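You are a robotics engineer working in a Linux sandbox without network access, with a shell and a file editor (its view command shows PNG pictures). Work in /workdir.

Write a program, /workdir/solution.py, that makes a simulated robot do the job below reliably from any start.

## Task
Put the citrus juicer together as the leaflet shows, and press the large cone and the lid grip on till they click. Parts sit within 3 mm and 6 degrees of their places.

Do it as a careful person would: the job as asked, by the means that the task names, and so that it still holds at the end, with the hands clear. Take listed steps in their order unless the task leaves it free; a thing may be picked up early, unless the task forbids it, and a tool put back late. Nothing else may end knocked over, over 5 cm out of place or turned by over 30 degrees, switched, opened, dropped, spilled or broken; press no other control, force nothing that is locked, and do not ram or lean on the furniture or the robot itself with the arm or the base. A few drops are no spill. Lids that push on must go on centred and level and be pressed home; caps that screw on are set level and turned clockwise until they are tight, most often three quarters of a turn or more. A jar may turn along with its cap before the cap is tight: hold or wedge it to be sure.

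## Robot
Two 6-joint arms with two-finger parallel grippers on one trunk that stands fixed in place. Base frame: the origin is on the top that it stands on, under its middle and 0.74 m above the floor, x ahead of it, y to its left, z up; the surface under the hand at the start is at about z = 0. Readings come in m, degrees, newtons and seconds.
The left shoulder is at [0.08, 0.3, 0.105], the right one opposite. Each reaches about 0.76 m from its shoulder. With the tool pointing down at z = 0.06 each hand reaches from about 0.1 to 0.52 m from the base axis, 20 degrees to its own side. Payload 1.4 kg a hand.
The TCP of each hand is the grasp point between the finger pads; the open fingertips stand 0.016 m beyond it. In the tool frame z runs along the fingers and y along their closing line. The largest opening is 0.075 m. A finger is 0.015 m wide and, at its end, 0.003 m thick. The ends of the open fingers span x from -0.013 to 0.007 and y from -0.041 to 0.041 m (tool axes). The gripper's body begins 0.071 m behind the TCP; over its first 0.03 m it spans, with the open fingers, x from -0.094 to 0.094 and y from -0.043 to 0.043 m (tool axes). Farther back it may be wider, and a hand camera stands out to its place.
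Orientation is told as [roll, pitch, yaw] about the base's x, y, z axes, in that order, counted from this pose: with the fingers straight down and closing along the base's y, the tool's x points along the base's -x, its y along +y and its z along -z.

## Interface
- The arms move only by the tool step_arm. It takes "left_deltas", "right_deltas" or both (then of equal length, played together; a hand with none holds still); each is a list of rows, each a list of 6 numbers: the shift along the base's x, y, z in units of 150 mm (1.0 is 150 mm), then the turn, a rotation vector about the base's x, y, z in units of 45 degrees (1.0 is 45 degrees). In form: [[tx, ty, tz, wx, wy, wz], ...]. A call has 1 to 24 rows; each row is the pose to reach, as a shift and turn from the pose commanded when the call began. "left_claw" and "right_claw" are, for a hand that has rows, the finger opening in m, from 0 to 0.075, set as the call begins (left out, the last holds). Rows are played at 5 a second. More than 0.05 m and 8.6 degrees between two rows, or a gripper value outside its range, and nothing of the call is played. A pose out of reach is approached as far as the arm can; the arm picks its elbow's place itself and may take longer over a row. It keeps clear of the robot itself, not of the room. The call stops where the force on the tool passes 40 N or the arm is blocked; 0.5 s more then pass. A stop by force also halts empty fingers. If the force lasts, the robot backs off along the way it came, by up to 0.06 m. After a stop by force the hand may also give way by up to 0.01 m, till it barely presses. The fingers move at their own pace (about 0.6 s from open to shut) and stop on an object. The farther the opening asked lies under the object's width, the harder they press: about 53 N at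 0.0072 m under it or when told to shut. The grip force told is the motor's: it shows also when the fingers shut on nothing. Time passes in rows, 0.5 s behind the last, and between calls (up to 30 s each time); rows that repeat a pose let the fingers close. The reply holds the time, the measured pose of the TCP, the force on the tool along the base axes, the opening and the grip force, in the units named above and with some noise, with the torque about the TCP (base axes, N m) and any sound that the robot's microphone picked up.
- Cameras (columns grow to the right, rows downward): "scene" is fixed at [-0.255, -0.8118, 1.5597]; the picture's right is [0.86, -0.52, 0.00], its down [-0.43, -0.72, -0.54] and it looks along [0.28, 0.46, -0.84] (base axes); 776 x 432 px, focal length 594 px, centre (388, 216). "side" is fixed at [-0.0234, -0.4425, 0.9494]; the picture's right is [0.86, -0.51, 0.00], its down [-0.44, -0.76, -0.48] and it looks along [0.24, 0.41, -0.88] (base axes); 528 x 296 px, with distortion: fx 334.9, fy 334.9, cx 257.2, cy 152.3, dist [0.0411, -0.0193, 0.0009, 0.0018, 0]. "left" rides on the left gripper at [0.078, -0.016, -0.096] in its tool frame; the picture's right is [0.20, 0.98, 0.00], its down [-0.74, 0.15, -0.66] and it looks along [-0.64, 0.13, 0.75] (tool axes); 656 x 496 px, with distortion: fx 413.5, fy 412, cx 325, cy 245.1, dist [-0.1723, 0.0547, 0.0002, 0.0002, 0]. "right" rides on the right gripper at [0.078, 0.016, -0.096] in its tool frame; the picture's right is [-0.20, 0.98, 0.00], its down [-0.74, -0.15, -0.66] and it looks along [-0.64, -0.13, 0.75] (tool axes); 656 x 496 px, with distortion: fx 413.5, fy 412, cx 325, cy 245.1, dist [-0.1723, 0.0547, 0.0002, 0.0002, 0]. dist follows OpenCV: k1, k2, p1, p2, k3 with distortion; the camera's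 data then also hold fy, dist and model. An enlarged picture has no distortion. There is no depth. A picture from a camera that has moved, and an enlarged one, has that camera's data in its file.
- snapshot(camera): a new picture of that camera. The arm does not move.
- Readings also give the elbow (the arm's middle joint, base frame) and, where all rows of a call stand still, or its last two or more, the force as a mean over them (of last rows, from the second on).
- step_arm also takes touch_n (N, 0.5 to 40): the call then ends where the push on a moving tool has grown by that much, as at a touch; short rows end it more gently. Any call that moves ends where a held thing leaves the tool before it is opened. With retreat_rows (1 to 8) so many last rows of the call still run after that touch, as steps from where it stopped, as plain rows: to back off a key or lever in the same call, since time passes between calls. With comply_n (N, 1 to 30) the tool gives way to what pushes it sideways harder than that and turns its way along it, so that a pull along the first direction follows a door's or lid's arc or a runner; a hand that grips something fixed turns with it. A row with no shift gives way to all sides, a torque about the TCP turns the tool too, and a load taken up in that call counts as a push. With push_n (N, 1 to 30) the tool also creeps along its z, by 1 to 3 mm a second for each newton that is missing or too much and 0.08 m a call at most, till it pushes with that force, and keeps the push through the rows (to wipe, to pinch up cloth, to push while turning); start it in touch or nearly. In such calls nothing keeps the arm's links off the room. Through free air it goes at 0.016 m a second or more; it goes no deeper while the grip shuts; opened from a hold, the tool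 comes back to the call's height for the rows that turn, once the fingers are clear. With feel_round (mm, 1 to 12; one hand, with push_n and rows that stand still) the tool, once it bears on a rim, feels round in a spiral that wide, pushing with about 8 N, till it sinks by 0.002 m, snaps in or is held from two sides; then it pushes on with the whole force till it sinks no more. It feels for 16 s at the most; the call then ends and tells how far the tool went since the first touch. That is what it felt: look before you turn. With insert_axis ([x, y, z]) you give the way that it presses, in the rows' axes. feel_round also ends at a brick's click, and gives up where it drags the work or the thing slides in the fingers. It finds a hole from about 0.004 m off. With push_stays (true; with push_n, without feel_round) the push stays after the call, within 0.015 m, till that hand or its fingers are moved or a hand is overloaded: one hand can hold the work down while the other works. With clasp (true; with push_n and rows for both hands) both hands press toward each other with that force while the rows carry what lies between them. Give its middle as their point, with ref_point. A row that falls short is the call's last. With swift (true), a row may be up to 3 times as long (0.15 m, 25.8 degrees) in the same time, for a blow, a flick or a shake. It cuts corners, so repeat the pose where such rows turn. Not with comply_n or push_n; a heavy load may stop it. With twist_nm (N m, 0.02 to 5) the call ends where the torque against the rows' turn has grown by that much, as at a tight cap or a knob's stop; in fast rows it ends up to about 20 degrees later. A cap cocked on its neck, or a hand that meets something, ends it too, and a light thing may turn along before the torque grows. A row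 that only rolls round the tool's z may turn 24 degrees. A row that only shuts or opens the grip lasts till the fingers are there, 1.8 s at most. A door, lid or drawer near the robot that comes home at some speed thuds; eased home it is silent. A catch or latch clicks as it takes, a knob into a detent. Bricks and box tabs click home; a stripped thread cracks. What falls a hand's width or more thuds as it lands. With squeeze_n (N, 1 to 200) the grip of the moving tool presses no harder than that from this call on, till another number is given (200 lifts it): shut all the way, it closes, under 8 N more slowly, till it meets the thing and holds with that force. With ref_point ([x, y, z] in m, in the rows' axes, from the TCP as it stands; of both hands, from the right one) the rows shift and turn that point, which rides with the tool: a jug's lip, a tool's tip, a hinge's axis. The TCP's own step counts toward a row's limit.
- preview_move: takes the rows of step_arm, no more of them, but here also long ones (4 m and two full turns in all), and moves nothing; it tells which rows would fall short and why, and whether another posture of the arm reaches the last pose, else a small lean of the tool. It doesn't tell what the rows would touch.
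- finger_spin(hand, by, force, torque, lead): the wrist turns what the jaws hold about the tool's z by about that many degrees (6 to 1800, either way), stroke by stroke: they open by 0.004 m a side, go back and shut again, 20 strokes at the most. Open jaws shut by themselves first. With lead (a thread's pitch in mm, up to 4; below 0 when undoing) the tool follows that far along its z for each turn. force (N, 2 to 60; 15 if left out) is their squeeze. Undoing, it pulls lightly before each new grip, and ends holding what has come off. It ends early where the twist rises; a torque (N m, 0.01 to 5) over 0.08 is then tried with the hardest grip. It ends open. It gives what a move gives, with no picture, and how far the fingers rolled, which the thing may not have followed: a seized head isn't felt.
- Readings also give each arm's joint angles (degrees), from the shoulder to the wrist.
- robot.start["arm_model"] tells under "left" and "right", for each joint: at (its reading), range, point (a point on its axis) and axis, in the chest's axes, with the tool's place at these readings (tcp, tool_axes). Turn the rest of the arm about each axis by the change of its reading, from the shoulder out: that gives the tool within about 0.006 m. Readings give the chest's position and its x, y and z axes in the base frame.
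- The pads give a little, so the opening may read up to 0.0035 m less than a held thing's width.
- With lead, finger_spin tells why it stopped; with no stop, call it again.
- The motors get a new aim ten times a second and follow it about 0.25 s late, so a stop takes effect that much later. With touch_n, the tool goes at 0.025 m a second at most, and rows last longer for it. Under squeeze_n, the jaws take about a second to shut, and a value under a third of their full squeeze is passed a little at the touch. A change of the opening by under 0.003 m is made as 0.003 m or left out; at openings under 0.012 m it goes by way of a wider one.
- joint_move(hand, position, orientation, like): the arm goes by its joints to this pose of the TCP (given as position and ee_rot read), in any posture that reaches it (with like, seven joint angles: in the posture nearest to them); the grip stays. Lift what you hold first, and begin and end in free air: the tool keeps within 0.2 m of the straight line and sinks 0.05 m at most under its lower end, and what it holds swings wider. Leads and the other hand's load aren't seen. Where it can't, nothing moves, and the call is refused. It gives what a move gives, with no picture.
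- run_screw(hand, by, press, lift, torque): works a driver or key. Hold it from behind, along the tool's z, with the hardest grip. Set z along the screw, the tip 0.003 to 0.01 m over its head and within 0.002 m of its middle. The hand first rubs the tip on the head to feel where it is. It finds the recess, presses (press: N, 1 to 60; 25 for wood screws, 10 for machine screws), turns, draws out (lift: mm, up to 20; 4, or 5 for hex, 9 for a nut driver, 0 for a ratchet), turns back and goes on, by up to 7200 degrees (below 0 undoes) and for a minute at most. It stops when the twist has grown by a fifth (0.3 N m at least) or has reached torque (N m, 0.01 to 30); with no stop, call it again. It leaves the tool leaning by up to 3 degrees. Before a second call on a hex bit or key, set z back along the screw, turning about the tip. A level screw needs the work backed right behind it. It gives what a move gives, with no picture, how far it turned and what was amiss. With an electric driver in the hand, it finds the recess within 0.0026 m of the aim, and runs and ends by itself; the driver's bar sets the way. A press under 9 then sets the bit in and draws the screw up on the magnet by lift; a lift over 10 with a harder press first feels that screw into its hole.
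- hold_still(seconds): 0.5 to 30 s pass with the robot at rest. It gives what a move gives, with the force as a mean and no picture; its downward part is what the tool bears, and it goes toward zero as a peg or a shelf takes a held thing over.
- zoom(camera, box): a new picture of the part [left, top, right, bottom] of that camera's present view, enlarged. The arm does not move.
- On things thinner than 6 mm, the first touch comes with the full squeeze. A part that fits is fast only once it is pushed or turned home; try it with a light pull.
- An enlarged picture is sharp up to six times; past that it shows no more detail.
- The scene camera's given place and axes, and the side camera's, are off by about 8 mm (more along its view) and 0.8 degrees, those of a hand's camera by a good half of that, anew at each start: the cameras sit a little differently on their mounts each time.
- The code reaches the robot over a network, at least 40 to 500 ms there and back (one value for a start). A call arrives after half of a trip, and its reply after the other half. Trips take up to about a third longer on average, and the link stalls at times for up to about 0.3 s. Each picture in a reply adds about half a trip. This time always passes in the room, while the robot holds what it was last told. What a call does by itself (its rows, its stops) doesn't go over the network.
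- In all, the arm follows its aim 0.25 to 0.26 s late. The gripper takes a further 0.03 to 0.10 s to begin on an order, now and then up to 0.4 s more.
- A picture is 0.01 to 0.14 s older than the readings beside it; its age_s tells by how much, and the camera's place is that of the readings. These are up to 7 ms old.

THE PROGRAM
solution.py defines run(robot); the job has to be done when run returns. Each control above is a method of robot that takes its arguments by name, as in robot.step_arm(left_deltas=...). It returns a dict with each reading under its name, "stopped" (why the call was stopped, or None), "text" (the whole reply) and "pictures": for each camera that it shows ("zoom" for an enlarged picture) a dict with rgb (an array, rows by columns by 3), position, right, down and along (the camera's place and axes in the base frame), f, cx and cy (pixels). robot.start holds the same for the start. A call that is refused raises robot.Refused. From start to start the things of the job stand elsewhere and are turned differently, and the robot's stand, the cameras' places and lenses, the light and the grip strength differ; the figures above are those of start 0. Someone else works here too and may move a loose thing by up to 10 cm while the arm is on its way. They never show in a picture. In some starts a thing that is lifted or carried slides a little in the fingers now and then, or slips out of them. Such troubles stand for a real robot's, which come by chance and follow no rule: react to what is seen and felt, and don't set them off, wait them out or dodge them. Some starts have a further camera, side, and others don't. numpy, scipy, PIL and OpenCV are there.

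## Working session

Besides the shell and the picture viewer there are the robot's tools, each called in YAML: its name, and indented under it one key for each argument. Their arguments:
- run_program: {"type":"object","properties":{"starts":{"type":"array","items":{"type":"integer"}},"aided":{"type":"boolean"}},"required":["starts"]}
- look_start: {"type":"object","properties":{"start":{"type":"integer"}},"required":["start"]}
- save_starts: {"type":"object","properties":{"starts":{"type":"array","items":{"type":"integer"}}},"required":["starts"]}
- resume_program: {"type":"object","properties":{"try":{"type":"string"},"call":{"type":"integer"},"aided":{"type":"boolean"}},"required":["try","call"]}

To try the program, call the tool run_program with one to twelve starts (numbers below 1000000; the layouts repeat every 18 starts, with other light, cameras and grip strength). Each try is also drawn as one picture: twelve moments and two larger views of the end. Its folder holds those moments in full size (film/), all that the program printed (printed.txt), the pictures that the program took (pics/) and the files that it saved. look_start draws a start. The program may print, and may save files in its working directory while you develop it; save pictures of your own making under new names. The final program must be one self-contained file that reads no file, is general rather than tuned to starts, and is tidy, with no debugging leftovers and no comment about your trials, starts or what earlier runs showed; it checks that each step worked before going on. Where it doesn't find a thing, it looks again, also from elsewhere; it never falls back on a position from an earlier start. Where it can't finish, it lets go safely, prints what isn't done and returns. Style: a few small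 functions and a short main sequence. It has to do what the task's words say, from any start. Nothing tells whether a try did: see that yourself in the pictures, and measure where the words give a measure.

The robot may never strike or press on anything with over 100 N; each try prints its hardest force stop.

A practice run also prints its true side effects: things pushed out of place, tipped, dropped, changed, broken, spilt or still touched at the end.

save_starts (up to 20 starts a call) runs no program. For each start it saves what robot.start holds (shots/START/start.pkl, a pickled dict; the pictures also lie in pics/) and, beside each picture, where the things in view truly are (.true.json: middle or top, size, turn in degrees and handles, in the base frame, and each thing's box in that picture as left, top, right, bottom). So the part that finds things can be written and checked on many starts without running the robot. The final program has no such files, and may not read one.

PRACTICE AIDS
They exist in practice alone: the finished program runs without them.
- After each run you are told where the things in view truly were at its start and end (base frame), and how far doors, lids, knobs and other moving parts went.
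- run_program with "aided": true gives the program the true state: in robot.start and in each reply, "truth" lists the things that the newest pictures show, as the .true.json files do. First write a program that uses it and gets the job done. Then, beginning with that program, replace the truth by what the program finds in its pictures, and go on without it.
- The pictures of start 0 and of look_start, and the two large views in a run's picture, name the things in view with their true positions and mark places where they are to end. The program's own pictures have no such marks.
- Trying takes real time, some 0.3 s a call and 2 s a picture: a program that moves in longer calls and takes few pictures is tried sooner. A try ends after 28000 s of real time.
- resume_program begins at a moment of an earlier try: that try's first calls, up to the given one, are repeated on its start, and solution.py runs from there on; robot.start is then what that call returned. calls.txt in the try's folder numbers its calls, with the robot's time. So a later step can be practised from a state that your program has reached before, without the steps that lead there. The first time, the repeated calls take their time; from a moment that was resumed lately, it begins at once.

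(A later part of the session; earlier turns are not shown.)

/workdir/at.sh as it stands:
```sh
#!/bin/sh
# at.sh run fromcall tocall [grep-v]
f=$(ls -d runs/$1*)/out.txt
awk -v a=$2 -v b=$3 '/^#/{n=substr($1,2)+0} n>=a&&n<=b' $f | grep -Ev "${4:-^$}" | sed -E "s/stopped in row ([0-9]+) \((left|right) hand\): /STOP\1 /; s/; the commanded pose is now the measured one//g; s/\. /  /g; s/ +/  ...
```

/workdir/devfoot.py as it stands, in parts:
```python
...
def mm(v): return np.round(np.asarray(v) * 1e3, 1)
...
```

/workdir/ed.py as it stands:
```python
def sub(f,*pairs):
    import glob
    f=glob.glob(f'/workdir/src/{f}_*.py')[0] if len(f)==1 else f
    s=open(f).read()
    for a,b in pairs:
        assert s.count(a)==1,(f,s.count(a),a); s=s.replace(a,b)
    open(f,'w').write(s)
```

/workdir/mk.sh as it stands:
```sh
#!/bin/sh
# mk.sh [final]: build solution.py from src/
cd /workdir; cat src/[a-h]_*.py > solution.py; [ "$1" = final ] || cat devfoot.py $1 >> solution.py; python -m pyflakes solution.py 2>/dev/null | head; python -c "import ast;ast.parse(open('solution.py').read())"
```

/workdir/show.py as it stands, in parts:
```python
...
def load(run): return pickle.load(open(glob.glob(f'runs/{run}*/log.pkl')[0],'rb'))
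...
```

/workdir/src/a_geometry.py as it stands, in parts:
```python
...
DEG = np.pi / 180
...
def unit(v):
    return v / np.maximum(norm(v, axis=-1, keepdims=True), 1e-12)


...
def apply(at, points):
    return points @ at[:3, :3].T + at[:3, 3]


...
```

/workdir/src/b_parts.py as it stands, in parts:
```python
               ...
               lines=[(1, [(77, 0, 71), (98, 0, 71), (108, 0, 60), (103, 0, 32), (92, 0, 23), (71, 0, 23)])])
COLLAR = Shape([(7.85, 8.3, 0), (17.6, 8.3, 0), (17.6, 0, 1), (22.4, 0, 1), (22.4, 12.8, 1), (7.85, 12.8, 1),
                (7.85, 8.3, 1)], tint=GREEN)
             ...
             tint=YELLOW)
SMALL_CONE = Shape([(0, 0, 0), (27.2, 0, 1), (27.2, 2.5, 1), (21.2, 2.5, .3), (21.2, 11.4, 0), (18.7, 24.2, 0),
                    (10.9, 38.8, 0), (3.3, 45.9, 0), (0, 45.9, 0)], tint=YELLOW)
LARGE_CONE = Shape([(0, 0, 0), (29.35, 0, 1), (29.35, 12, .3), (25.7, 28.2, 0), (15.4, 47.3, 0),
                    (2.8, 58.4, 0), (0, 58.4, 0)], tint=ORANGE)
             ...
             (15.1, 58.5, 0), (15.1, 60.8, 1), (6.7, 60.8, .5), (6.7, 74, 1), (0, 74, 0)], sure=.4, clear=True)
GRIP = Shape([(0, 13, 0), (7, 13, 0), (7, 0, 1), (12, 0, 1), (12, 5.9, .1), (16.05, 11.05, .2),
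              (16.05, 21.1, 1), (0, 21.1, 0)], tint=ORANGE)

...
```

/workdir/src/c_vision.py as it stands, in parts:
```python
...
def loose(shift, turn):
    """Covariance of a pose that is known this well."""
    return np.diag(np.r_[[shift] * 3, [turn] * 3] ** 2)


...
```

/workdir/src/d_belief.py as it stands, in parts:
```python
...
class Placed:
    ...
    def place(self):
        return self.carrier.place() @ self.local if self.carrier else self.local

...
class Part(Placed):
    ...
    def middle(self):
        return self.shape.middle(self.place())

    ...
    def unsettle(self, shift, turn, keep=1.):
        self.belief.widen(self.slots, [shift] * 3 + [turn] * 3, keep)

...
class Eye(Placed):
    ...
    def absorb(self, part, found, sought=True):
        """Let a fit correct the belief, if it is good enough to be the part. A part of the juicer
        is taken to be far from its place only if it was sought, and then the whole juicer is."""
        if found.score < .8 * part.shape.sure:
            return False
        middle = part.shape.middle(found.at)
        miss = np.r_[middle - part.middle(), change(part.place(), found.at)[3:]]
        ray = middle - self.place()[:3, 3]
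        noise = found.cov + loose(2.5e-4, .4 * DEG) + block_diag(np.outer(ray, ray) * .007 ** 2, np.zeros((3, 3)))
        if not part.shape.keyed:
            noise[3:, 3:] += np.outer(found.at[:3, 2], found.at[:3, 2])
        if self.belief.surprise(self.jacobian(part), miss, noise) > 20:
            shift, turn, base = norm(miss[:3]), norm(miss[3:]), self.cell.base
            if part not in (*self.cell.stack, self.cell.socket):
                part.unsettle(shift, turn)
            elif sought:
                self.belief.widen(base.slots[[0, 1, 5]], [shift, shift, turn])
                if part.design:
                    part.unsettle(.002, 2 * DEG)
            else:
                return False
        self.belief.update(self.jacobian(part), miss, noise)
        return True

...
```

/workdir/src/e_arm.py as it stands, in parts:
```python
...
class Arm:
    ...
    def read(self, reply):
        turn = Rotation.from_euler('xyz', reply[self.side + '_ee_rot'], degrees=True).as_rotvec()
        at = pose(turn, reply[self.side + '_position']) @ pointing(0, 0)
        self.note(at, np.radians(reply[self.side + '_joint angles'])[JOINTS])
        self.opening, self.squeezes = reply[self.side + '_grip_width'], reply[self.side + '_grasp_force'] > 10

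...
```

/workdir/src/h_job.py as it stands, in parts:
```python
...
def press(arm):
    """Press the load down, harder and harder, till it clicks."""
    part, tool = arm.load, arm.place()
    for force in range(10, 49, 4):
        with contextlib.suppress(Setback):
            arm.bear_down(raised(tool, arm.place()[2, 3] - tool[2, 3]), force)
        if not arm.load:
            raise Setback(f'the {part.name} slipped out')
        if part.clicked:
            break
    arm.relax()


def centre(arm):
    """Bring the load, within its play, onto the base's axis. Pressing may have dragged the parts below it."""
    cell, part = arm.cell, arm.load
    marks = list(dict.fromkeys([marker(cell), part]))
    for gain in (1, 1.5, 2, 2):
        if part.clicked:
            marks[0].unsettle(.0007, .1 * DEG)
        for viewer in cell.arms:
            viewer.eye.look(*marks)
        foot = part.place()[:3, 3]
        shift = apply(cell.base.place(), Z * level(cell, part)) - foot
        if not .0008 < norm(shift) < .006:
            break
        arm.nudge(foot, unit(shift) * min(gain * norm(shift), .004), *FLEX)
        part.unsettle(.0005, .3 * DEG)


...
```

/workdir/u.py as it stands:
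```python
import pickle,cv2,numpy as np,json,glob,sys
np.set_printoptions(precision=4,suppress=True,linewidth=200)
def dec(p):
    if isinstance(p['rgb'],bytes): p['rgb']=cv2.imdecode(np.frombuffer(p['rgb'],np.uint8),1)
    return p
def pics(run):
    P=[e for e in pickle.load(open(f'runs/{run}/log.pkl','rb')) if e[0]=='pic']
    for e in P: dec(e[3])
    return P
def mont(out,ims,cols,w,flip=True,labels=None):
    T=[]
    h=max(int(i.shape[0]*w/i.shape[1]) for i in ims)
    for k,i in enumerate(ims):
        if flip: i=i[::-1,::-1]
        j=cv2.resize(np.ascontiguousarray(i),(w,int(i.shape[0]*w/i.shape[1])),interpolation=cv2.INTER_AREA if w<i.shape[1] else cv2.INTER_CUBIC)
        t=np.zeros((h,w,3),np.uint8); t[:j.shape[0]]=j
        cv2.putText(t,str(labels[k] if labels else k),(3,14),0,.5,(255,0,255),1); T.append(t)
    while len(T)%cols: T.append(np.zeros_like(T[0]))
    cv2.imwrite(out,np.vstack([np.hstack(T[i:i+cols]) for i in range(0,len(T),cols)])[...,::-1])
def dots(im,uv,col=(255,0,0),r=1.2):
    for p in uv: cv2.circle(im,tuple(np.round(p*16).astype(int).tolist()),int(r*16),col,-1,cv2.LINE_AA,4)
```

```bash
cd /workdir && cat > t50.py <<'E'
from u import *
TN={'shaft':('drive shaft',.054),'collar':('green collar',.0064),'strainer':('white strainer',.02),'base':('juicer motor base',.0375),'pulp disc':('pulp disc',.00825),'small cone':('small cone',.023),'large cone':('large cone',.0292),'lid':('juicer lid',.037),'lid grip':('lid grip',.0105)}
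out=[]
for d in sorted(glob.glob('runs/02[3-9]*')):
    L=pickle.load(open(d+'/log.pkl','rb')); P={e[1]:e for e in L if e[0]=='pic'}; F={}
    for e in L:
        if e[0]=='fit' and e[2] in TN and e[3]['score']>.5: F.setdefault(e[1],{})[e[2]]=e[3]
    for n,f in F.items():
        T=P[n][3]['truth']
        if P[n][2]=='scene': continue
        for ref in ('base','strainer'):
          for k in f:
            if ref not in f or k in(ref,'base') or TN[k][0] not in T or T[TN[k][0]]['call']<P[n][3]['call']-1: continue
            mid=lambda k:(f[k]['at']@[0,0,TN[k][1],1])[:3]
            tr=np.array(T[TN[k][0]]['centre'])-T[TN[ref][0]]['centre']
            if np.hypot(*tr[:2])>.01: continue
            cam=f[ref]['cam']; ray=mid(k)-cam[:3,3]; h=ray*[1,1,0]; h/=np.linalg.norm(h); lat=np.array([h[1],-h[0],0]); u=ray/np.linalg.norm(ray); up=np.cross(lat,u)
            e=mid(k)-mid(ref)-tr
            out.append((d[5:],n,ref,k,P[n][2],f[k]['carrier']==P[n][2],e@lat*1e3,e@up*1e3,e@u*1e3,np.degrees(np.arctan2(h[1],h[0])),np.degrees(np.arcsin(-u[2])),np.linalg.norm(ray),np.degrees(f[ref]['at'][:3,2]@lat),np.degrees(f[ref]['at'][:3,2]@h),len(f[ref]['uv']),tr[2]))
    del L,P
pickle.dump(out,open('rel.pkl','wb'))
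E
python t50.py; python - <<'E'
import pickle,numpy as np,collections
R=collections.defaultdict(list)
for o in pickle.load(open('/workdir/rel.pkl','rb')): R[o[2],o[3],o[4],'own' if o[5] else 'watch',o[0][:3]=='029'].append(o[6:])
for k,v in sorted(R.items()):
    v=np.array(v)
    if len(v)>5: print(k,len(v),'lat/up/depth',np.median(v[:,:3],0).round(1),'sd',v[:,:3].std(0).round(1),'brg,slope,r',v[:,3:6].mean(0).round(2),'reftilt',v[:,6:8].mean(0).round(2),'n',v[:,8].mean().round())
E
```

```text
('base', 'collar', 'left', 'own', False) 49 lat/up/depth [-0.5  0.7  1.7] sd [0.7 0.4 0.5] brg,slope,r [-29.33  26.52   0.14] reftilt [-0.13 -0.04] n 109.0
('base', 'collar', 'left', 'own', True) 13 lat/up/depth [-0.6  0.5  1.4] sd [0.3 0.4 0.5] brg,slope,r [-27.72  26.64   0.14] reftilt [-0.15 -0.01] n 113.0
('base', 'collar', 'left', 'watch', True) 8 lat/up/depth [-0.4 -0.1  0.2] sd [0.3 0.5 0.5] brg,slope,r [-40.29  21.48   0.32] reftilt [-0.28  0.5 ] n 43.0
('base', 'collar', 'right', 'watch', False) 56 lat/up/depth [-0.2  0.3  1.2] sd [0.6 0.4 0.6] brg,slope,r [43.14 26.29  0.32] reftilt [0.01 0.54] n 65.0
('base', 'collar', 'right', 'watch', True) 20 lat/up/depth [-0.   0.5  1.1] sd [0.8 0.3 0.6] brg,slope,r [43.37 25.96  0.32] reftilt [-0.05  0.47] n 66.0
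('base', 'large cone', 'right', 'watch', False) 22 lat/up/depth [-0.8  0.3  2.4] sd [1.5 1.8 1.3] brg,slope,r [51.94 12.22  0.33] reftilt [0.1  0.44] n 178.0
('base', 'shaft', 'left', 'own', False) 238 lat/up/depth [-0.1  0.2  0.3] sd [1.  0.7 1.3] brg,slope,r [-33.    37.62   0.15] reftilt [-0.14  0.01] n 91.0
('base', 'shaft', 'left', 'own', True) 35 lat/up/depth [-0.5  0.2  0.4] sd [0.8 0.6 0.8] brg,slope,r [-37.36  37.3    0.15] reftilt [-0.23  0.01] n 88.0
('base', 'shaft', 'left', 'watch', False) 301 lat/up/depth [-0.1  0.8  0.3] sd [0.6 2.1 2.2] brg,slope,r [-34.77  31.35   0.23] reftilt [-0.09  0.09] n 95.0
('base', 'shaft', 'left', 'watch', True) 57 lat/up/depth [-0.2  0.8  0.6] sd [0.5 1.1 1.8] brg,slope,r [-36.17  30.81   0.24] reftilt [-0.12  0.09] n 95.0
('base', 'shaft', 'right', 'own', False) 100 lat/up/depth [0.3 0.7 0.4] sd [1.4 1.  0.9] brg,slope,r [37.11 34.6   0.15] reftilt [-0.05  0.2 ] n 88.0
('base', 'shaft', 'right', 'own', True) 23 lat/up/depth [0.3 0.6 0.6] sd [0.9 1.2 0.9] brg,slope,r [39.61 34.93  0.14] reftilt [0.12 0.23] n 86.0
('base', 'shaft', 'right', 'watch', False) 374 lat/up/depth [-0.2  0.4  0.5] sd [0.7 1.  1.4] brg,slope,r [40.95 25.76  0.3 ] reftilt [-0.    0.23] n 112.0
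('base', 'shaft', 'right', 'watch', True) 58 lat/up/depth [-0.2  0.5  0.4] sd [0.5 0.6 1.1] brg,slope,r [40.16 27.34  0.3 ] reftilt [-0.07  0.28] n 111.0
('base', 'strainer', 'left', 'own', False) 20 lat/up/depth [0.2 0.  0.4] sd [1.  0.7 0.9] brg,slope,r [-26.23  28.51   0.16] reftilt [-0.09 -0.04] n 20.0
('base', 'strainer', 'left', 'watch', False) 65 lat/up/depth [-0.1  0.5  3.1] sd [0.5 0.4 1.3] brg,slope,r [-36.76  20.83   0.36] reftilt [-0.18  0.35] n 71.0
('base', 'strainer', 'left', 'watch', True) 24 lat/up/depth [0.  0.2 1.8] sd [0.4 0.4 0.8] brg,slope,r [-34.35  17.49   0.35] reftilt [-0.21  0.38] n 55.0
('base', 'strainer', 'right', 'own', False) 90 lat/up/depth [0.1 1.  1.3] sd [1.2 0.7 0.8] brg,slope,r [39.98 24.05  0.16] reftilt [-0.02  0.09] n 31.0
('base', 'strainer', 'right', 'own', True) 33 lat/up/depth [-0.1  0.7  0.7] sd [1.1 0.8 0.6] brg,slope,r [35.53 24.22  0.16] reftilt [-0.02  0.11] n 32.0
('base', 'strainer', 'right', 'watch', False) 43 lat/up/depth [-0.5  0.6  2.9] sd [1.3 1.1 2.1] brg,slope,r [49.59 21.38  0.33] reftilt [0.06 0.31] n 128.0
('strainer', 'collar', 'left', 'watch', False) 205 lat/up/depth [ 0.4 -0.7  0.2] sd [0.8 0.8 1.9] brg,slope,r [-34.34  29.94   0.35] reftilt [0.14 0.27] n 245.0
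('strainer', 'collar', 'left', 'watch', True) 37 lat/up/depth [ 0.3 -0.4  0.5] sd [0.6 0.7 1.7] brg,slope,r [-36.05  28.36   0.34] reftilt [0.21 0.1 ] n 238.0
('strainer', 'collar', 'right', 'watch', False) 142 lat/up/depth [-0.  -0.6  0.5] sd [0.8 0.7 0.8] brg,slope,r [27.26 41.86  0.25] reftilt [ 0.26 -0.15] n 197.0
('strainer', 'collar', 'right', 'watch', True) 15 lat/up/depth [-0.  -0.6  0.6] sd [0.6 0.6 0.5] brg,slope,r [28.62 43.34  0.24] reftilt [ 0.47 -0.23] n 197.0
('strainer', 'large cone', 'left', 'own', False) 60 lat/up/depth [0.4 0.8 1.8] sd [0.8 0.5 0.5] brg,slope,r [-30.53  11.06   0.13] reftilt [-0.13  0.1 ] n 187.0
('strainer', 'large cone', 'left', 'own', True) 30 lat/up/depth [-0.2  0.1  1.4] sd [0.4 0.4 0.8] brg,slope,r [-34.66  10.19   0.13] reftilt [-0.18 -0.07] n 192.0
('strainer', 'large cone', 'left', 'watch', False) 159 lat/up/depth [-0.1  0.   0.9] sd [0.5 0.4 0.8] brg,slope,r [-32.24  30.41   0.27] reftilt [-0.18  0.01] n 195.0
('strainer', 'large cone', 'left', 'watch', True) 39 lat/up/depth [-0.5 -0.   0.9] sd [0.6 0.3 0.7] brg,slope,r [-33.51  28.49   0.29] reftilt [-0.17 -0.1 ] n 214.0
('strainer', 'large cone', 'right', 'watch', False) 262 lat/up/depth [-0.1  0.1  0.7] sd [0.7 0.6 1.1] brg,slope,r [41.67 28.76  0.26] reftilt [0.01 0.14] n 178.0
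('strainer', 'large cone', 'right', 'watch', True) 62 lat/up/depth [-0.1  0.2  1.2] sd [0.7 0.4 0.5] brg,slope,r [37.1  27.99  0.27] reftilt [-0.07  0.11] n 178.0
('strainer', 'lid', 'left', 'watch', False) 26 lat/up/depth [-0.4  0.1 -1. ] sd [0.5 0.3 0.5] brg,slope,r [-39.89  21.62   0.3 ] reftilt [-0.21 -0.02] n 235.0
('strainer', 'lid', 'left', 'watch', True) 12 lat/up/depth [-0.2 -0.   0.9] sd [0.4 0.2 0.3] brg,slope,r [-37.79  25.84   0.33] reftilt [-0.2  -0.03] n 252.0
('strainer', 'lid', 'right', 'watch', False) 20 lat/up/depth [-0.   0.1 -1. ] sd [0.5 1.7 0.5] brg,slope,r [44.86 26.74  0.3 ] reftilt [-0.   -0.02] n 232.0
('strainer', 'lid', 'right', 'watch', True) 9 lat/up/depth [-0.4  0.   0.7] sd [0.3 0.2 0.3] brg,slope,r [43.03 21.52  0.3 ] reftilt [-0.14  0.06] n 236.0
('strainer', 'lid grip', 'left', 'watch', False) 22 lat/up/depth [-0.4  0.   0.7] sd [0.7 0.4 0.7] brg,slope,r [-37.75  17.32   0.3 ] reftilt [-0.16  0.1 ] n 171.0
('strainer', 'lid grip', 'left', 'watch', True) 18 lat/up/depth [-0.4 -0.3  1. ] sd [0.3 0.1 0.8] brg,slope,r [-36.34  16.37   0.3 ] reftilt [-0.23  0.07] n 171.0
('strainer', 'lid grip', 'right', 'own', False) 20 lat/up/depth [ 0.  -0.3  1.1] sd [0.6 0.3 0.9] brg,slope,r [34.58 12.24  0.14] reftilt [0.07 0.17] n 137.0
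('strainer', 'lid grip', 'right', 'own', True) 17 lat/up/depth [ 0.  -0.6  1.7] sd [0.4 0.2 0.5] brg,slope,r [34.37 13.67  0.13] reftilt [0.06 0.11] n 134.0
('strainer', 'lid grip', 'right', 'watch', False) 9 lat/up/depth [-0.2 -0.3  0.2] sd [0.5 0.1 0.5] brg,slope,r [44.96 14.67  0.3 ] reftilt [0.05 0.05] n 182.0
('strainer', 'pulp disc', 'left', 'own', False) 374 lat/up/depth [-0.1  0.3 -0.7] sd [0.5 0.5 0.6] brg,slope,r [-30.97  26.08   0.14] reftilt [-0.17 -0.06] n 173.0
('strainer', 'pulp disc', 'left', 'own', True) 80 lat/up/depth [-0.2  0.1 -0. ] sd [0.6 0.3 0.5] brg,slope,r [-32.17  27.38   0.14] reftilt [-0.21 -0.16] n 182.0
('strainer', 'pulp disc', 'left', 'watch', False) 77 lat/up/depth [-0.1  0.2 -0.2] sd [0.5 0.4 0.6] brg,slope,r [-31.6   41.53   0.18] reftilt [-0.19 -0.04] n 226.0
('strainer', 'pulp disc', 'left', 'watch', True) 12 lat/up/depth [-0.6  0.3  0.3] sd [0.7 0.3 0.3] brg,slope,r [-33.4   44.41   0.17] reftilt [-0.23 -0.15] n 223.0
('strainer', 'pulp disc', 'right', 'watch', False) 442 lat/up/depth [-0.   0.1 -1.1] sd [0.5 0.4 0.5] brg,slope,r [40.08 16.73  0.3 ] reftilt [-0.09  0.17] n 248.0
('strainer', 'pulp disc', 'right', 'watch', True) 85 lat/up/depth [-0.1  0.  -0.3] sd [0.4 0.3 0.7] brg,slope,r [40.47 17.81  0.3 ] reftilt [-0.14  0.17] n 248.0
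('strainer', 'shaft', 'left', 'watch', False) 197 lat/up/depth [ 0.3  0.5 -1.2] sd [0.7 1.1 2. ] brg,slope,r [-36.    31.46   0.33] reftilt [0.12 0.26] n 221.0
('strainer', 'shaft', 'left', 'watch', True) 32 lat/up/depth [ 0.3  0.5 -0.2] sd [0.7 1.2 1.8] brg,slope,r [-37.58  30.25   0.32] reftilt [0.16 0.14] n 215.0
('strainer', 'shaft', 'right', 'watch', False) 252 lat/up/depth [ 0.1  0.1 -1.7] sd [0.5 1.1 0.9] brg,slope,r [40.86 25.91  0.32] reftilt [-0.09  0.14] n 238.0
('strainer', 'shaft', 'right', 'watch', True) 36 lat/up/depth [ 0.3  0.2 -1.1] sd [0.4 2.5 0.6] brg,slope,r [40.34 25.95  0.32] reftilt [-0.13  0.16] n 242.0
('strainer', 'small cone', 'left', 'own', False) 52 lat/up/depth [-0.1 -0.   1.3] sd [0.5 0.2 0.4] brg,slope,r [-18.04  18.43   0.13] reftilt [-0.13 -0.06] n 206.0
('strainer', 'small cone', 'left', 'own', True) 26 lat/up/depth [-0.3 -0.1  1.4] sd [0.5 0.2 0.4] brg,slope,r [-16.19  18.81   0.13] reftilt [-0.18 -0.02] n 205.0
('strainer', 'small cone', 'left', 'watch', False) 16 lat/up/depth [0.1 0.6 0. ] sd [0.8 0.4 0.9] brg,slope,r [-40.88  18.     0.3 ] reftilt [-0.39  0.09] n 246.0
('strainer', 'small cone', 'right', 'own', False) 16 lat/up/depth [0.  0.1 1.5] sd [0.4 0.2 0.4] brg,slope,r [54.42 19.01  0.13] reftilt [0.13 0.18] n 209.0
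('strainer', 'small cone', 'right', 'watch', False) 49 lat/up/depth [-0.1  0.6 -0.1] sd [0.5 0.2 0.8] brg,slope,r [41.08 15.79  0.3 ] reftilt [0.06 0.14] n 245.0
('strainer', 'small cone', 'right', 'watch', True) 25 lat/up/depth [-0.4  0.5  0.9] sd [0.6 0.3 1.3] brg,slope,r [34.51 17.12  0.3 ] reftilt [0.04 0.14] n 241.0
```

```bash
cd /workdir && awk '/== plan strainer/{f=1} f' runs/029_start166/out.txt | grep -E "^== (plan|centre|release|line_up)|base:|strainer:" | cut -c1-150 | head -70
```

```text
== plan strainer right tilt 29.3 to None
   p86 r strainer: ok 0.84 n217 inn [4.4 1.2 1. ] 0.4 sd 2.9 err [ 3.   5.2 -0. ] tilt 0.6/0
   p87 r strainer: ok 0.83 n207 inn [0.7 0.3 0.5] 0.1 sd 1.3 err [3.4 5.5 0.1] tilt 0.6/0
   p88 r strainer: ok 0.73 n198 inn [0.4 0.1 0.4] 0.1 sd 1.2 err [3.5 5.8 0.1] tilt 0.6/0
   p89 r strainer: ok 0.74 n181 inn [0.1 0.2 0. ] 0.3 sd 2.3 err [3.8 5.  0.2] tilt 0.8/0
   p90 l base: ok 0.60 n72 inn [1.8 2.4 2.1] 0.3 sd 2.9 err [0.7 4.7 1.2] tilt 0.3/0 true [0. 0. 0.]
   p91 l strainer: ok 0.66 n229 inn [ 0.6  0.1 -3.1] 0.5 sd 4.8 err [-0.3  6.9  1.6] tilt 1.1/1 true [ -2.    1.  184.5]
   p92 r strainer: ok 0.69 n182 inn [-1.8 -0.1 -0.3] 0.4 sd 1.9 err [0.7 6.  1.4] tilt 1.0/1 true [ -2.    1.  184.5]
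== line_up right  
   p93 l strainer: ok 0.66 n230 inn [-0.1 -0.2 -1.4] 0.2 sd 1.3 err [0.4 6.  1. ] tilt 1.0/1 true [ -2.    1.  184.5]
   p94 r strainer: ok 0.69 n182 inn [-0.1  0.4 -0.3] 0.3 sd 1.0 err [0.6 5.9 1. ] tilt 1.0/1 true [ -2.    1.  184.5]
   p95 l strainer: ok 0.63 n232 inn [-0.6 -0.6  0.9] 0.2 sd 1.6 err [0.9 4.9 0.8] tilt 0.6/1 true [ -3.    0.  166.5]
   p96 r strainer: ok 0.69 n182 inn [0.2 0.3 0.2] 0.1 sd 0.9 err [-0.1  5.7  1.3] tilt 0.6/1 true [ -3.    0.  166.5]
   p97 l base: ok 0.61 n77 inn [ 0.2  0.2 -0.1] 0.6 sd 1.0 err [0.2 5.3 1.2] tilt 0.3/0 true [0. 0. 0.]
   p97 l strainer: ok 0.67 n219 inn [-0.6 -0.2  1.7] 0.2 sd 1.8 err [1.2 5.1 1.2] tilt 0.7/1 true [  0.    1.  120.5]
   p98 r base: ok 0.60 n43 inn [ 0.3 -0.3 -0.6] 0.1 sd 1.3 err [0.1 5.3 1.2] tilt 0.3/0 true [0. 0. 0.]
   p98 r strainer: ok 0.72 n163 inn [0.  0.5 0.8] 0.2 sd 0.9 err [0.6 6.  1.5] tilt 0.8/1 true [  0.    1.  120.5]
== centre right
   p99 l base: ok 0.58 n77 inn [ 0.1  0.4 -0.1] 0.5 sd 0.6 err [0.1 5.3 1.2] tilt 0.3/0 true [0. 0. 0.]
   p99 l strainer: ok 0.68 n218 inn [-0.2 -0.4  1.5] 0.1 sd 0.7 err [0.5 5.9 1.6] tilt 0.7/1 true [  0.    1.  120.5]
   p100 r base: ok 0.61 n43 inn [ 0.1 -0.1 -0.4] 0.1 sd 0.6 err [0.1 5.3 1.2] tilt 0.3/0 true [0. 0. 0.]
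   p100 r strainer: ok 0.74 n163 inn [-0.2  0.1  0.8] 0.1 sd 0.6 err [0.6 6.  1.6] tilt 0.8/1 true [  0.    1.  120.5]
   p101 l base: ok 0.58 n79 inn [ 0.1  0.4 -0. ] 0.6 sd 1.0 err [0.  5.4 1.2] tilt 0.3/0 true [0. 0. 0.]
   p101 l strainer: ok 0.67 n222 inn [-0.1 -0.8  0.9] 0.1 sd 0.8 err [0.9 5.2 1.4] tilt 0.6/1 true [  0.    1.  120.5]
   p102 r base: ok 0.61 n42 inn [ 0.4 -0.  -0.3] 0.1 sd 0.5 err [0.  5.4 1.2] tilt 0.3/0 true [0. 0. 0.]
   p102 r strainer: ok 0.75 n165 inn [-0.3  0.2  0.8] 0.1 sd 0.6 err [0.3 6.1 1.6] tilt 0.7/1 true [  0.    1.  120.5]
   p103 l base: ok 0.57 n77 inn [0.2 0.5 0. ] 0.6 sd 1.0 err [0.  5.4 1.2] tilt 0.3/0 true [0. 0. 0.]
   p103 l strainer: ok 0.66 n218 inn [-0.4 -0.6  1.4] 0.2 sd 0.9 err [-0.2  6.3  1.4] tilt 0.5/1 true [  0.    0.  120.5]
   p104 r base: ok 0.61 n41 inn [ 0.8 -0.1 -0.1] 0.1 sd 0.5 err [0.  5.4 1.2] tilt 0.3/0 true [0. 0. 0.]
   p104 r strainer: ok 0.73 n168 inn [-0.2  0.1  0.8] 0.1 sd 0.6 err [-0.7  6.7  1.6] tilt 0.6/1 true [  0.    0.  120.5]
   p105 l base: ok 0.59 n78 inn [0.2 0.3 0. ] 0.5 sd 1.0 err [-0.   5.4  1.2] tilt 0.2/0 true [0. 0. 0.]
   p105 l strainer: ok 0.66 n219 inn [-0.2 -0.8  1. ] 0.2 sd 0.8 err [0.3 5.6 1.5] tilt 0.6/1 true [  0.    0.  120.5]
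   p106 r base: ok 0.60 n41 inn [ 0.5  0.1 -0.1] 0.1 sd 0.5 err [-0.   5.4  1.2] tilt 0.2/0 true [0. 0. 0.]
   p106 r strainer: ok 0.73 n169 inn [-0.2  0.1  0.8] 0.1 sd 0.6 err [-0.3  6.1  1.8] tilt 0.7/1 true [  0.    0.  120.5]
== release right base
   p107 l base: ok 0.56 n77 inn [0.  0.4 0. ] 0.5 sd 1.0 err [-0.   5.5  1.2] tilt 0.2/0 true [0. 0. 0.]
   p107 l strainer: ok 0.73 n298 inn [ 0.1 -1.6  1.7] 0.8 sd 2.2 err [0.3 5.4 1.3] tilt 0.2/0 true [  0.    0.  119.5]
   p108 r base: NO 0.00 n1 inn [0. 0. 0.] 0.0 sd 2.0 err [-0.   5.4  1.2] tilt 0.2/0 true [0. 0. 0.]
   p108 r strainer: ok 0.72 n207 inn [ 0.   0.2 -0. ] 0.1 sd 1.9 err [0.3 5.5 1.3] tilt 0.1/0 true [  0.    0.  119.5]
== plan pulp disc left tilt 24.9 to None
   p114 r strainer: ok 0.70 n253 inn [ 1.5 -2.4  1.6] 0.0 sd 2.4 err [0.2 5.9 1.3] tilt 0.1/0 true [  0.    0.  119.5]
   p115 l strainer: ok 0.73 n155 inn [ 0.4 -0.6  0.5] 0.3 sd 1.7 err [0.3 5.9 1.1] tilt 0.2/0 true [  0.    0.  119.5]
   p116 r strainer: ok 0.70 n246 inn [ 0.  -0.7  2. ] 0.1 sd 0.7 err [0.4 6.  1.1] tilt 0.2/0 true [  0.    0.  119.5]
== line_up left  
   p117 l strainer: ok 0.73 n155 inn [ 0.1 -0.2  0.5] 0.2 sd 0.5 err [0.4 6.1 1.1] tilt 0.2/0 true [  0.    0.  119.5]
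   p118 r strainer: ok 0.72 n245 inn [-0.  -0.6  1.5] 0.1 sd 0.6 err [0.5 6.2 1. ] tilt 0.2/0 true [  0.    0.  119.5]
   p119 l strainer: ok 0.74 n171 inn [ 0.5 -0.1  0.2] 0.3 sd 1.1 err [0.5 6.2 1. ] tilt 0.2/0 true [  0.    0.  119.5]
   p120 r strainer: ok 0.74 n225 inn [-0.2 -0.5  1.2] 0.1 sd 0.6 err [0.6 6.2 1. ] tilt 0.2/0 true [  0.    0.  119.5]
   p121 l strainer: ok 0.71 n220 inn [-0.2 -0.4 -0.3] 0.2 sd 1.2 err [0.5 6.4 1. ] tilt 0.3/0 true [  0.    0.  119.5]
   p122 r strainer: ok 0.69 n240 inn [ 0.3 -0.4  1.1] 0.1 sd 0.6 err [0.6 6.4 1. ] tilt 0.2/0 true [  0.    0.  119.5]
== centre left
   p123 l strainer: ok 0.71 n220 inn [-0.  -0.1 -0.1] 0.3 sd 0.4 err [0.5 6.5 1. ] tilt 0.3/0 true [  0.    0.  119.5]
   p124 r strainer: ok 0.68 n240 inn [ 0.2 -0.4  1.1] 0.1 sd 0.5 err [0.6 6.5 1. ] tilt 0.3/0 true [  0.    0.  119.5]
== release left base
   p125 l strainer: ok 0.74 n243 inn [-0.8 -0.4 -0.3] 0.2 sd 1.4 err [0.5 6.6 1. ] tilt 0.3/0 true [  0.    0.  119.5]
   p126 r strainer: ok 0.71 n293 inn [ 0.1 -0.4  1. ] 0.1 sd 0.5 err [0.6 6.6 1. ] tilt 0.3/0 true [  0.    0.  119.5]
== plan small cone right tilt 30.7 to None
   p132 l strainer: ok 0.73 n299 inn [ 0.5 -0.6  1.7] 0.2 sd 2.3 err [-0.7  6.4  1. ] tilt 0.3/0 true [  0.    0.  119.5]
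== line_up right  
== centre right
   p141 l strainer: ok 0.70 n255 inn [ 0.3 -0.5  1.2] 0.1 sd 0.6 err [-0.6  6.6  1. ] tilt 0.3/0 true [  0.    0.  119.5]
   p142 r strainer: ok 0.74 n207 inn [ 0.   0.3 -0.6] 0.1 sd 0.5 err [-0.7  6.6  1. ] tilt 0.3/0 true [  0.    0.  119.5]
== release right base
== plan large cone left tilt 34.7 to None
   p150 r strainer: ok 0.78 n236 inn [ 0.7 -1.3  0.7] 0.2 sd 2.0 err [-0.6  6.6  0.9] tilt 0.3/0 true [  0.    0.  119.5]
== line_up left  
== centre left
   p159 l strainer: ok 0.72 n196 inn [-1.3 -0.7 -1. ] 0.1 sd 1.1 err [-0.4  6.2  0.6] tilt 0.3/0 true [ -1.    0.  119.5]
   p160 r strainer: ok 0.76 n153 inn [-0.4  0.   0.5] 0.1 sd 0.8 err [-0.1  6.   0.7] tilt 0.3/0 true [ -1.    0.  119.5]
   p161 l strainer: ok 0.72 n196 inn [ 0.3  0.5 -1. ] 0.3 sd 0.8 err [-0.   6.3  1. ] tilt 0.3/0 true [ -1.    0.  119.5]
```

```bash
cd /workdir && python - <<'E'
from ed import sub
sub('b',
("(27.2, 0, 1), (27.2, 2.5, 1), (21.2, 2.5, .3), (21.2, 11.4, 0), (18.7, 24.2, 0)","(27.1, 0, 1), (27.1, 2.5, 1), (21.1, 2.5, .3), (21.1, 11.4, 0), (18.6, 24.2, 0)"),
("(29.35, 0, 1), (29.35, 12, .3), (25.7, 28.2, 0), (15.4, 47.3, 0)","(29.2, 0, 1), (29.2, 12, .3), (25.55, 28.2, 0), (15.3, 47.3, 0)"),
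("""(12, 5.9, .1), (16.05, 11.05, .2),
              (16.05, 21.1, 1)""","""(12, 5.9, .1), (15.95, 11.05, .2),
              (15.95, 21.1, 1)"""),
("(17.6, 0, 1), (22.4, 0, 1), (22.4, 12.8, 1)","(17.6, 0, 1), (22.3, 0, 1), (22.3, 12.8, 1)"))
sub('d',("""        ray = middle - self.place()[:3, 3]
        noise = found.cov + loose(2.5e-4, .4 * DEG) + block_diag(np.outer(ray, ray) * .007 ** 2, np.zeros((3, 3)))
""","""        ray = middle - self.place()[:3, 3]
        deep = .007 * ray + .002 * unit(ray) * (part.design is not None)
        noise = found.cov + loose(2.5e-4, .4 * DEG) + block_diag(np.outer(deep, deep), np.zeros((3, 3)))
"""))
sub('h',("""    for gain in (1, 1.5, 2, 2):
        if part.clicked:
            marks[0].unsettle(.0007, .1 * DEG)
""","""    if part.clicked:
        marks[0].unsettle(.001, .1 * DEG)
    for gain in (1, 1.5, 2, 2):
"""))
s=open('devfoot.py').read()
s=s.replace("""+ Z * (.0375 - part.shape.height / 2))}\"""","""+ Z * (.0375 - part.shape.height / 2))} est {mm(apply(inv(self.cell.base.place()), part.middle())[:2])}\"""")
open('devfoot.py','w').write(s)
E
grep -n "est {" devfoot.py | cut -c1-80; ./mk.sh; python sm.py 029 | cut -c1-220 | head -40
```

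```text
57:        if b and norm((tm - b['centre'])[:2]) < .03: err += f" true {mm(tm - 
029_start162 #565 t1307 | shaft l v 0.2 0.4 | jug l 0.4 v 1.0 0.8 | collar l v 0.1 0.2 | strainer r v 0.8 0.6 | pulp disc l v 0.7 0.2 | small cone l v 1.4 0.4 | large cone l 0.1 v P *snap#418 | lid r *thud#444 
   !#444 the lid slipped out
   | lid r v 1.3 0.4 | lid grip r 0.1 v P *snap#540
029_start163 #579 t1243 | shaft r v 0.4 0.5 | jug l 0.5 v 2.1 1.4 | collar l v 0.2 0.3 | strainer r v 2.3 0.4 | pulp disc l v 1.6 0.4 | small cone r v~~~ 1.3 0.6 | large cone l 0.3 v P *snap#422 | lid r v 1.2 0.7 | lid g
029_start164 #545 t1285 | shaft l v 0.1 0.2 | jug l 0.2 v 0.3 0.4 | collar l v 0.2 0.2 | strainer r v 0.9 0.8 | pulp disc l v 0.5 0.1 | small cone l v~~~~ 0.6 0.2 | large cone l 0.3 v P *snap#423 | lid r v 0.4 0.5 | lid 
029_start165 #580 t1260 | shaft r v 0.1 0.3 | jug l 0.3 v 0.8 1.0 | collar l v 0.3 0.3 | strainer r v 0.6 0.3 | pulp disc l 
   !#269 the pulp disc is not where it was
   | pulp disc l v 0.8 0.7 | small cone l v~~ 0.5 0.6 | large cone l 0.7 v P *snap#438 | lid r v 1.7 0.8 | lid grip r 0.2 v P *snap#554
029_start166 #536 t1174 | shaft l v 0.1 0.3 | jug l 0.3 v 0.5 0.5 | collar l v 0.8 0.7 | strainer r v 2.5 0.4 | pulp disc l v 0.4 0.3 | small cone r v~~~~~~~~~ 0.4 0.4 | large cone l 0.2 v P *snap#420 | lid r v 1.0 0.4 |
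029_start167 #530 t1078 | shaft r v 0.1 0.2 | jug l 0.1 v 1.1 1.6 | collar l v 0.6 0.6 | strainer r v 2.4 0.5 | pulp disc l v 1.2 0.5 | small cone l 
   !#327 the small cone is not where it was
   | small cone l v~~~~ 0.6 0.2 | large cone l 0.5 v P *snap#426 | lid r v 1.0 0.3 
   !#498 the lid grip is not where it was
   
   !#503 the lid grip is not where it was
   
   !#515 the lid grip is not where it was
   
   !#518 the lid grip is not where it was
   
   !#521 the lid grip is not where it was
   
   !#524 the lid grip is not where it was
   
   !#527 the lid grip is not where it was
   
   !#527 giving up
  
029_start168 #556 t1370 | shaft l v 0.2 0.2 | jug l 0.2 v 1.4 0.5 | collar l v 0.1 0.2 | strainer l v 0.5 0.3 | pulp disc l v 0.9 0.1 | small cone l v~ 0.2 0.5 | large cone l 0.6 v P *snap#401 | lid l v 1.7 0.3 | lid gri
   !#478 something keeps the fingers from the lid grip
   | lid grip l 0.4 v P *snap#527
029_start169 #538 t1092 | shaft l v 0.2 0.1 | jug l 0.2 v 1.2 0.8 | collar l 
   !#147 the collar is not where it was
   | collar l v 0.6 0.8 | strainer r v 3.3 0.6 | pulp disc l v 0.9 0.2 | small cone l v~~~~~~~~ 0.3 0.3 | large cone l 0.3 v P *snap#413 | lid r v 1.6 0.4 | lid grip r 0.2 v P *snap#513
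029_start170 #541 t1029 | shaft r v 0.3 0.3 | jug l 0.4 v 3.8 1.6 | collar r v 0.3 0.5 | strainer r v 1.4 0.3 | pulp disc l v 0.7 0.2 | small cone r v 0.7 0.1 | large cone l 0.2 v P *snap#401 | lid r v 0.6 0.2 | lid grip
029_start171 #583 t1260 | shaft l v 0.1 0.3 | jug l 0.4 v 1.1 0.6 | collar l v 0.2 0.5 | strainer r v 1.1 0.7 | pulp disc l v 0.9 0.3 | small cone l 
   !#316 the small cone is not where it was
   | small cone l v~~~~~~~~~ 0.4 0.1 | large cone l 0.7 v P *snap#412 | lid l v 0.6 0.5 | lid grip r REGRASP lay | lid grip l 0.5 v P *snap#555
029_start172 #583 t1161 | shaft l v 0.3 0.2 | jug l 0.8 v 1.1 1.1 | collar l v 0.3 0.3 | strainer r v 1.5 0.8 | pulp disc l v 0.9 0.2 | small cone l v~~ 0.4 0.3 | large cone l 0.8 v P *snap#454 | lid r v 3.0 0.4 | lid gr
029_start173 #560 t1099 | shaft r v 2.3 0.8 | jug l 0.8 v 0.7 1.8 | collar l 
```

```bash
cd /workdir && W=170 ./at.sh 029_start168 458 492
```

```text
#459 t1138 l n20 [286.8 390.2 293.9] F [-1 0 -2] w 24.6 
#460 t1140 l n6 [286.8 390.2 293.8] F [0 0 0] w 74.5 
#461 t1145 r n20 [372.3 -218.1 114.8] F [0 1 0] w 75.1 
 p182 r lid grip: ok 0.87 inn [0 0 0.] 0.0 err [4.9 2.8 -1.1] tilt 0.5/0
 detect right lid grip False 0.87
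== plan lid grip left tilt 40.4 to None
== pick left lid grip 
#463 t1155 r n18 [298.2 -383.1 296.8] F [0 -1 1] w 75.1 
#464 t1161 l n24 [214.8 95.2 291.1] F [-3 1 -4] w 52.4 
#465 t1167 l n23 [410.2 -206.8 66.6] F [2 -4 1] w 52.4 
 p183 l lid grip: ok 0.84 inn [0.2 4.9 -0] 0.7 err [5.2 3 0] tilt 0.6/0
#467 t1170 l n9 [412.3 -203 45.1] F [-2 2 -2] w 52.4 
#468 t1173 l n7 [413.6 -204.1 51.3] F [1 -2 0] w 52.4 
 p184 l lid grip: ok 0.82 inn [-0.8 1 -0.4] 0.3 err [5 3 0.3] tilt 0.7/0
#470 t1176 l n7 [412.3 -202.8 34.2] F [3 -4 0] w 52.4 
 p185 l lid grip: ok 0.72 inn [-0.6 0.9 -0.4] 0.2 err [4.8 3 0.4] tilt 0.7/0
#472 t1180 l n7 [413.6 -204.2 31.4] F [-1 2 0] w 52.4 
#473 t1182 l n7 [413.5 -204.1 31.1] F [1 -2 0] w 52.4 
#474 t1184 l n7 [413.3 -204.3 31.3] F [2 -2 1] w 52.4 
#475 t1187 l n7 [413 -203.2 29.7] F [0 0 0] w 52.4 
#476 t1189 l n8 [412.5 -201.8 26.8] F [3 -5 0] w 52.4 
#477 t1192 l n7 [412.2 -203.1 27.2] F [4 -5 0] w 52.4 
#478 t1194 l n9 [412.7 -203.7 61.5] F [1 -2 2] w 52.4 
!! SETBACK something keeps the fingers from the lid grip
== seek 
== examine lid grip
#479 t1198 l n11 [378 -152.6 109.6] F [1 0 -1] w 52.4 
#480 t1200 l n6 [379 -154.6 114.7] F [1 -2 1] w 74.5 
 p186 l lid grip: ok 0.83 inn [0 0 0.] 0.0 err [3.3 1 0.5] tilt 0.6/0
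 detect left lid grip False 0.83
== plan lid grip left tilt 40.4 to None
== pick left lid grip 
#482 t1208 l n11 [410.5 -206.2 58.7] F [-2 4 -2] w 52.4 
 p187 l lid grip: ok 0.83 inn [0.9 2.2 -0.3] 0.4 err [3.4 1.8 0.2] tilt 0.6/0
#484 t1211 l n8 [411.7 -204.6 44.7] F [3 -4 2] w 52.4 
#485 t1214 l n7 [411.5 -204.9 44.4] F [0 -1 -2] w 52.4 
#486 t1216 l n7 [410.5 -205 44] F [-3 4 -1] w 52.4 
#487 t1218 l n7 [410.5 -206.2 46.4] F [2 -2 1] w 52.4 
#488 t1221 l n8 [409.9 -203.8 42.2] F [-2 1 -1] w 52.4 
#489 t1224 l n7 [408.3 -202.1 37.5] F [-1 1 -1] w 52.4 
 p188 l lid grip: ok 0.88 inn [0.3 1.5 0.3] 0.2 err [3.7 2 0.6] tilt 0.7/0
#491 t1227 l n7 [410.1 -204.3 30.8] F [3 -6 0] w 52.4 
 p189 l lid grip: ok 0.74 inn [0.8 0.5 0.3] 0.1 err [3.9 2.1 0.7] tilt 0.7/0
```

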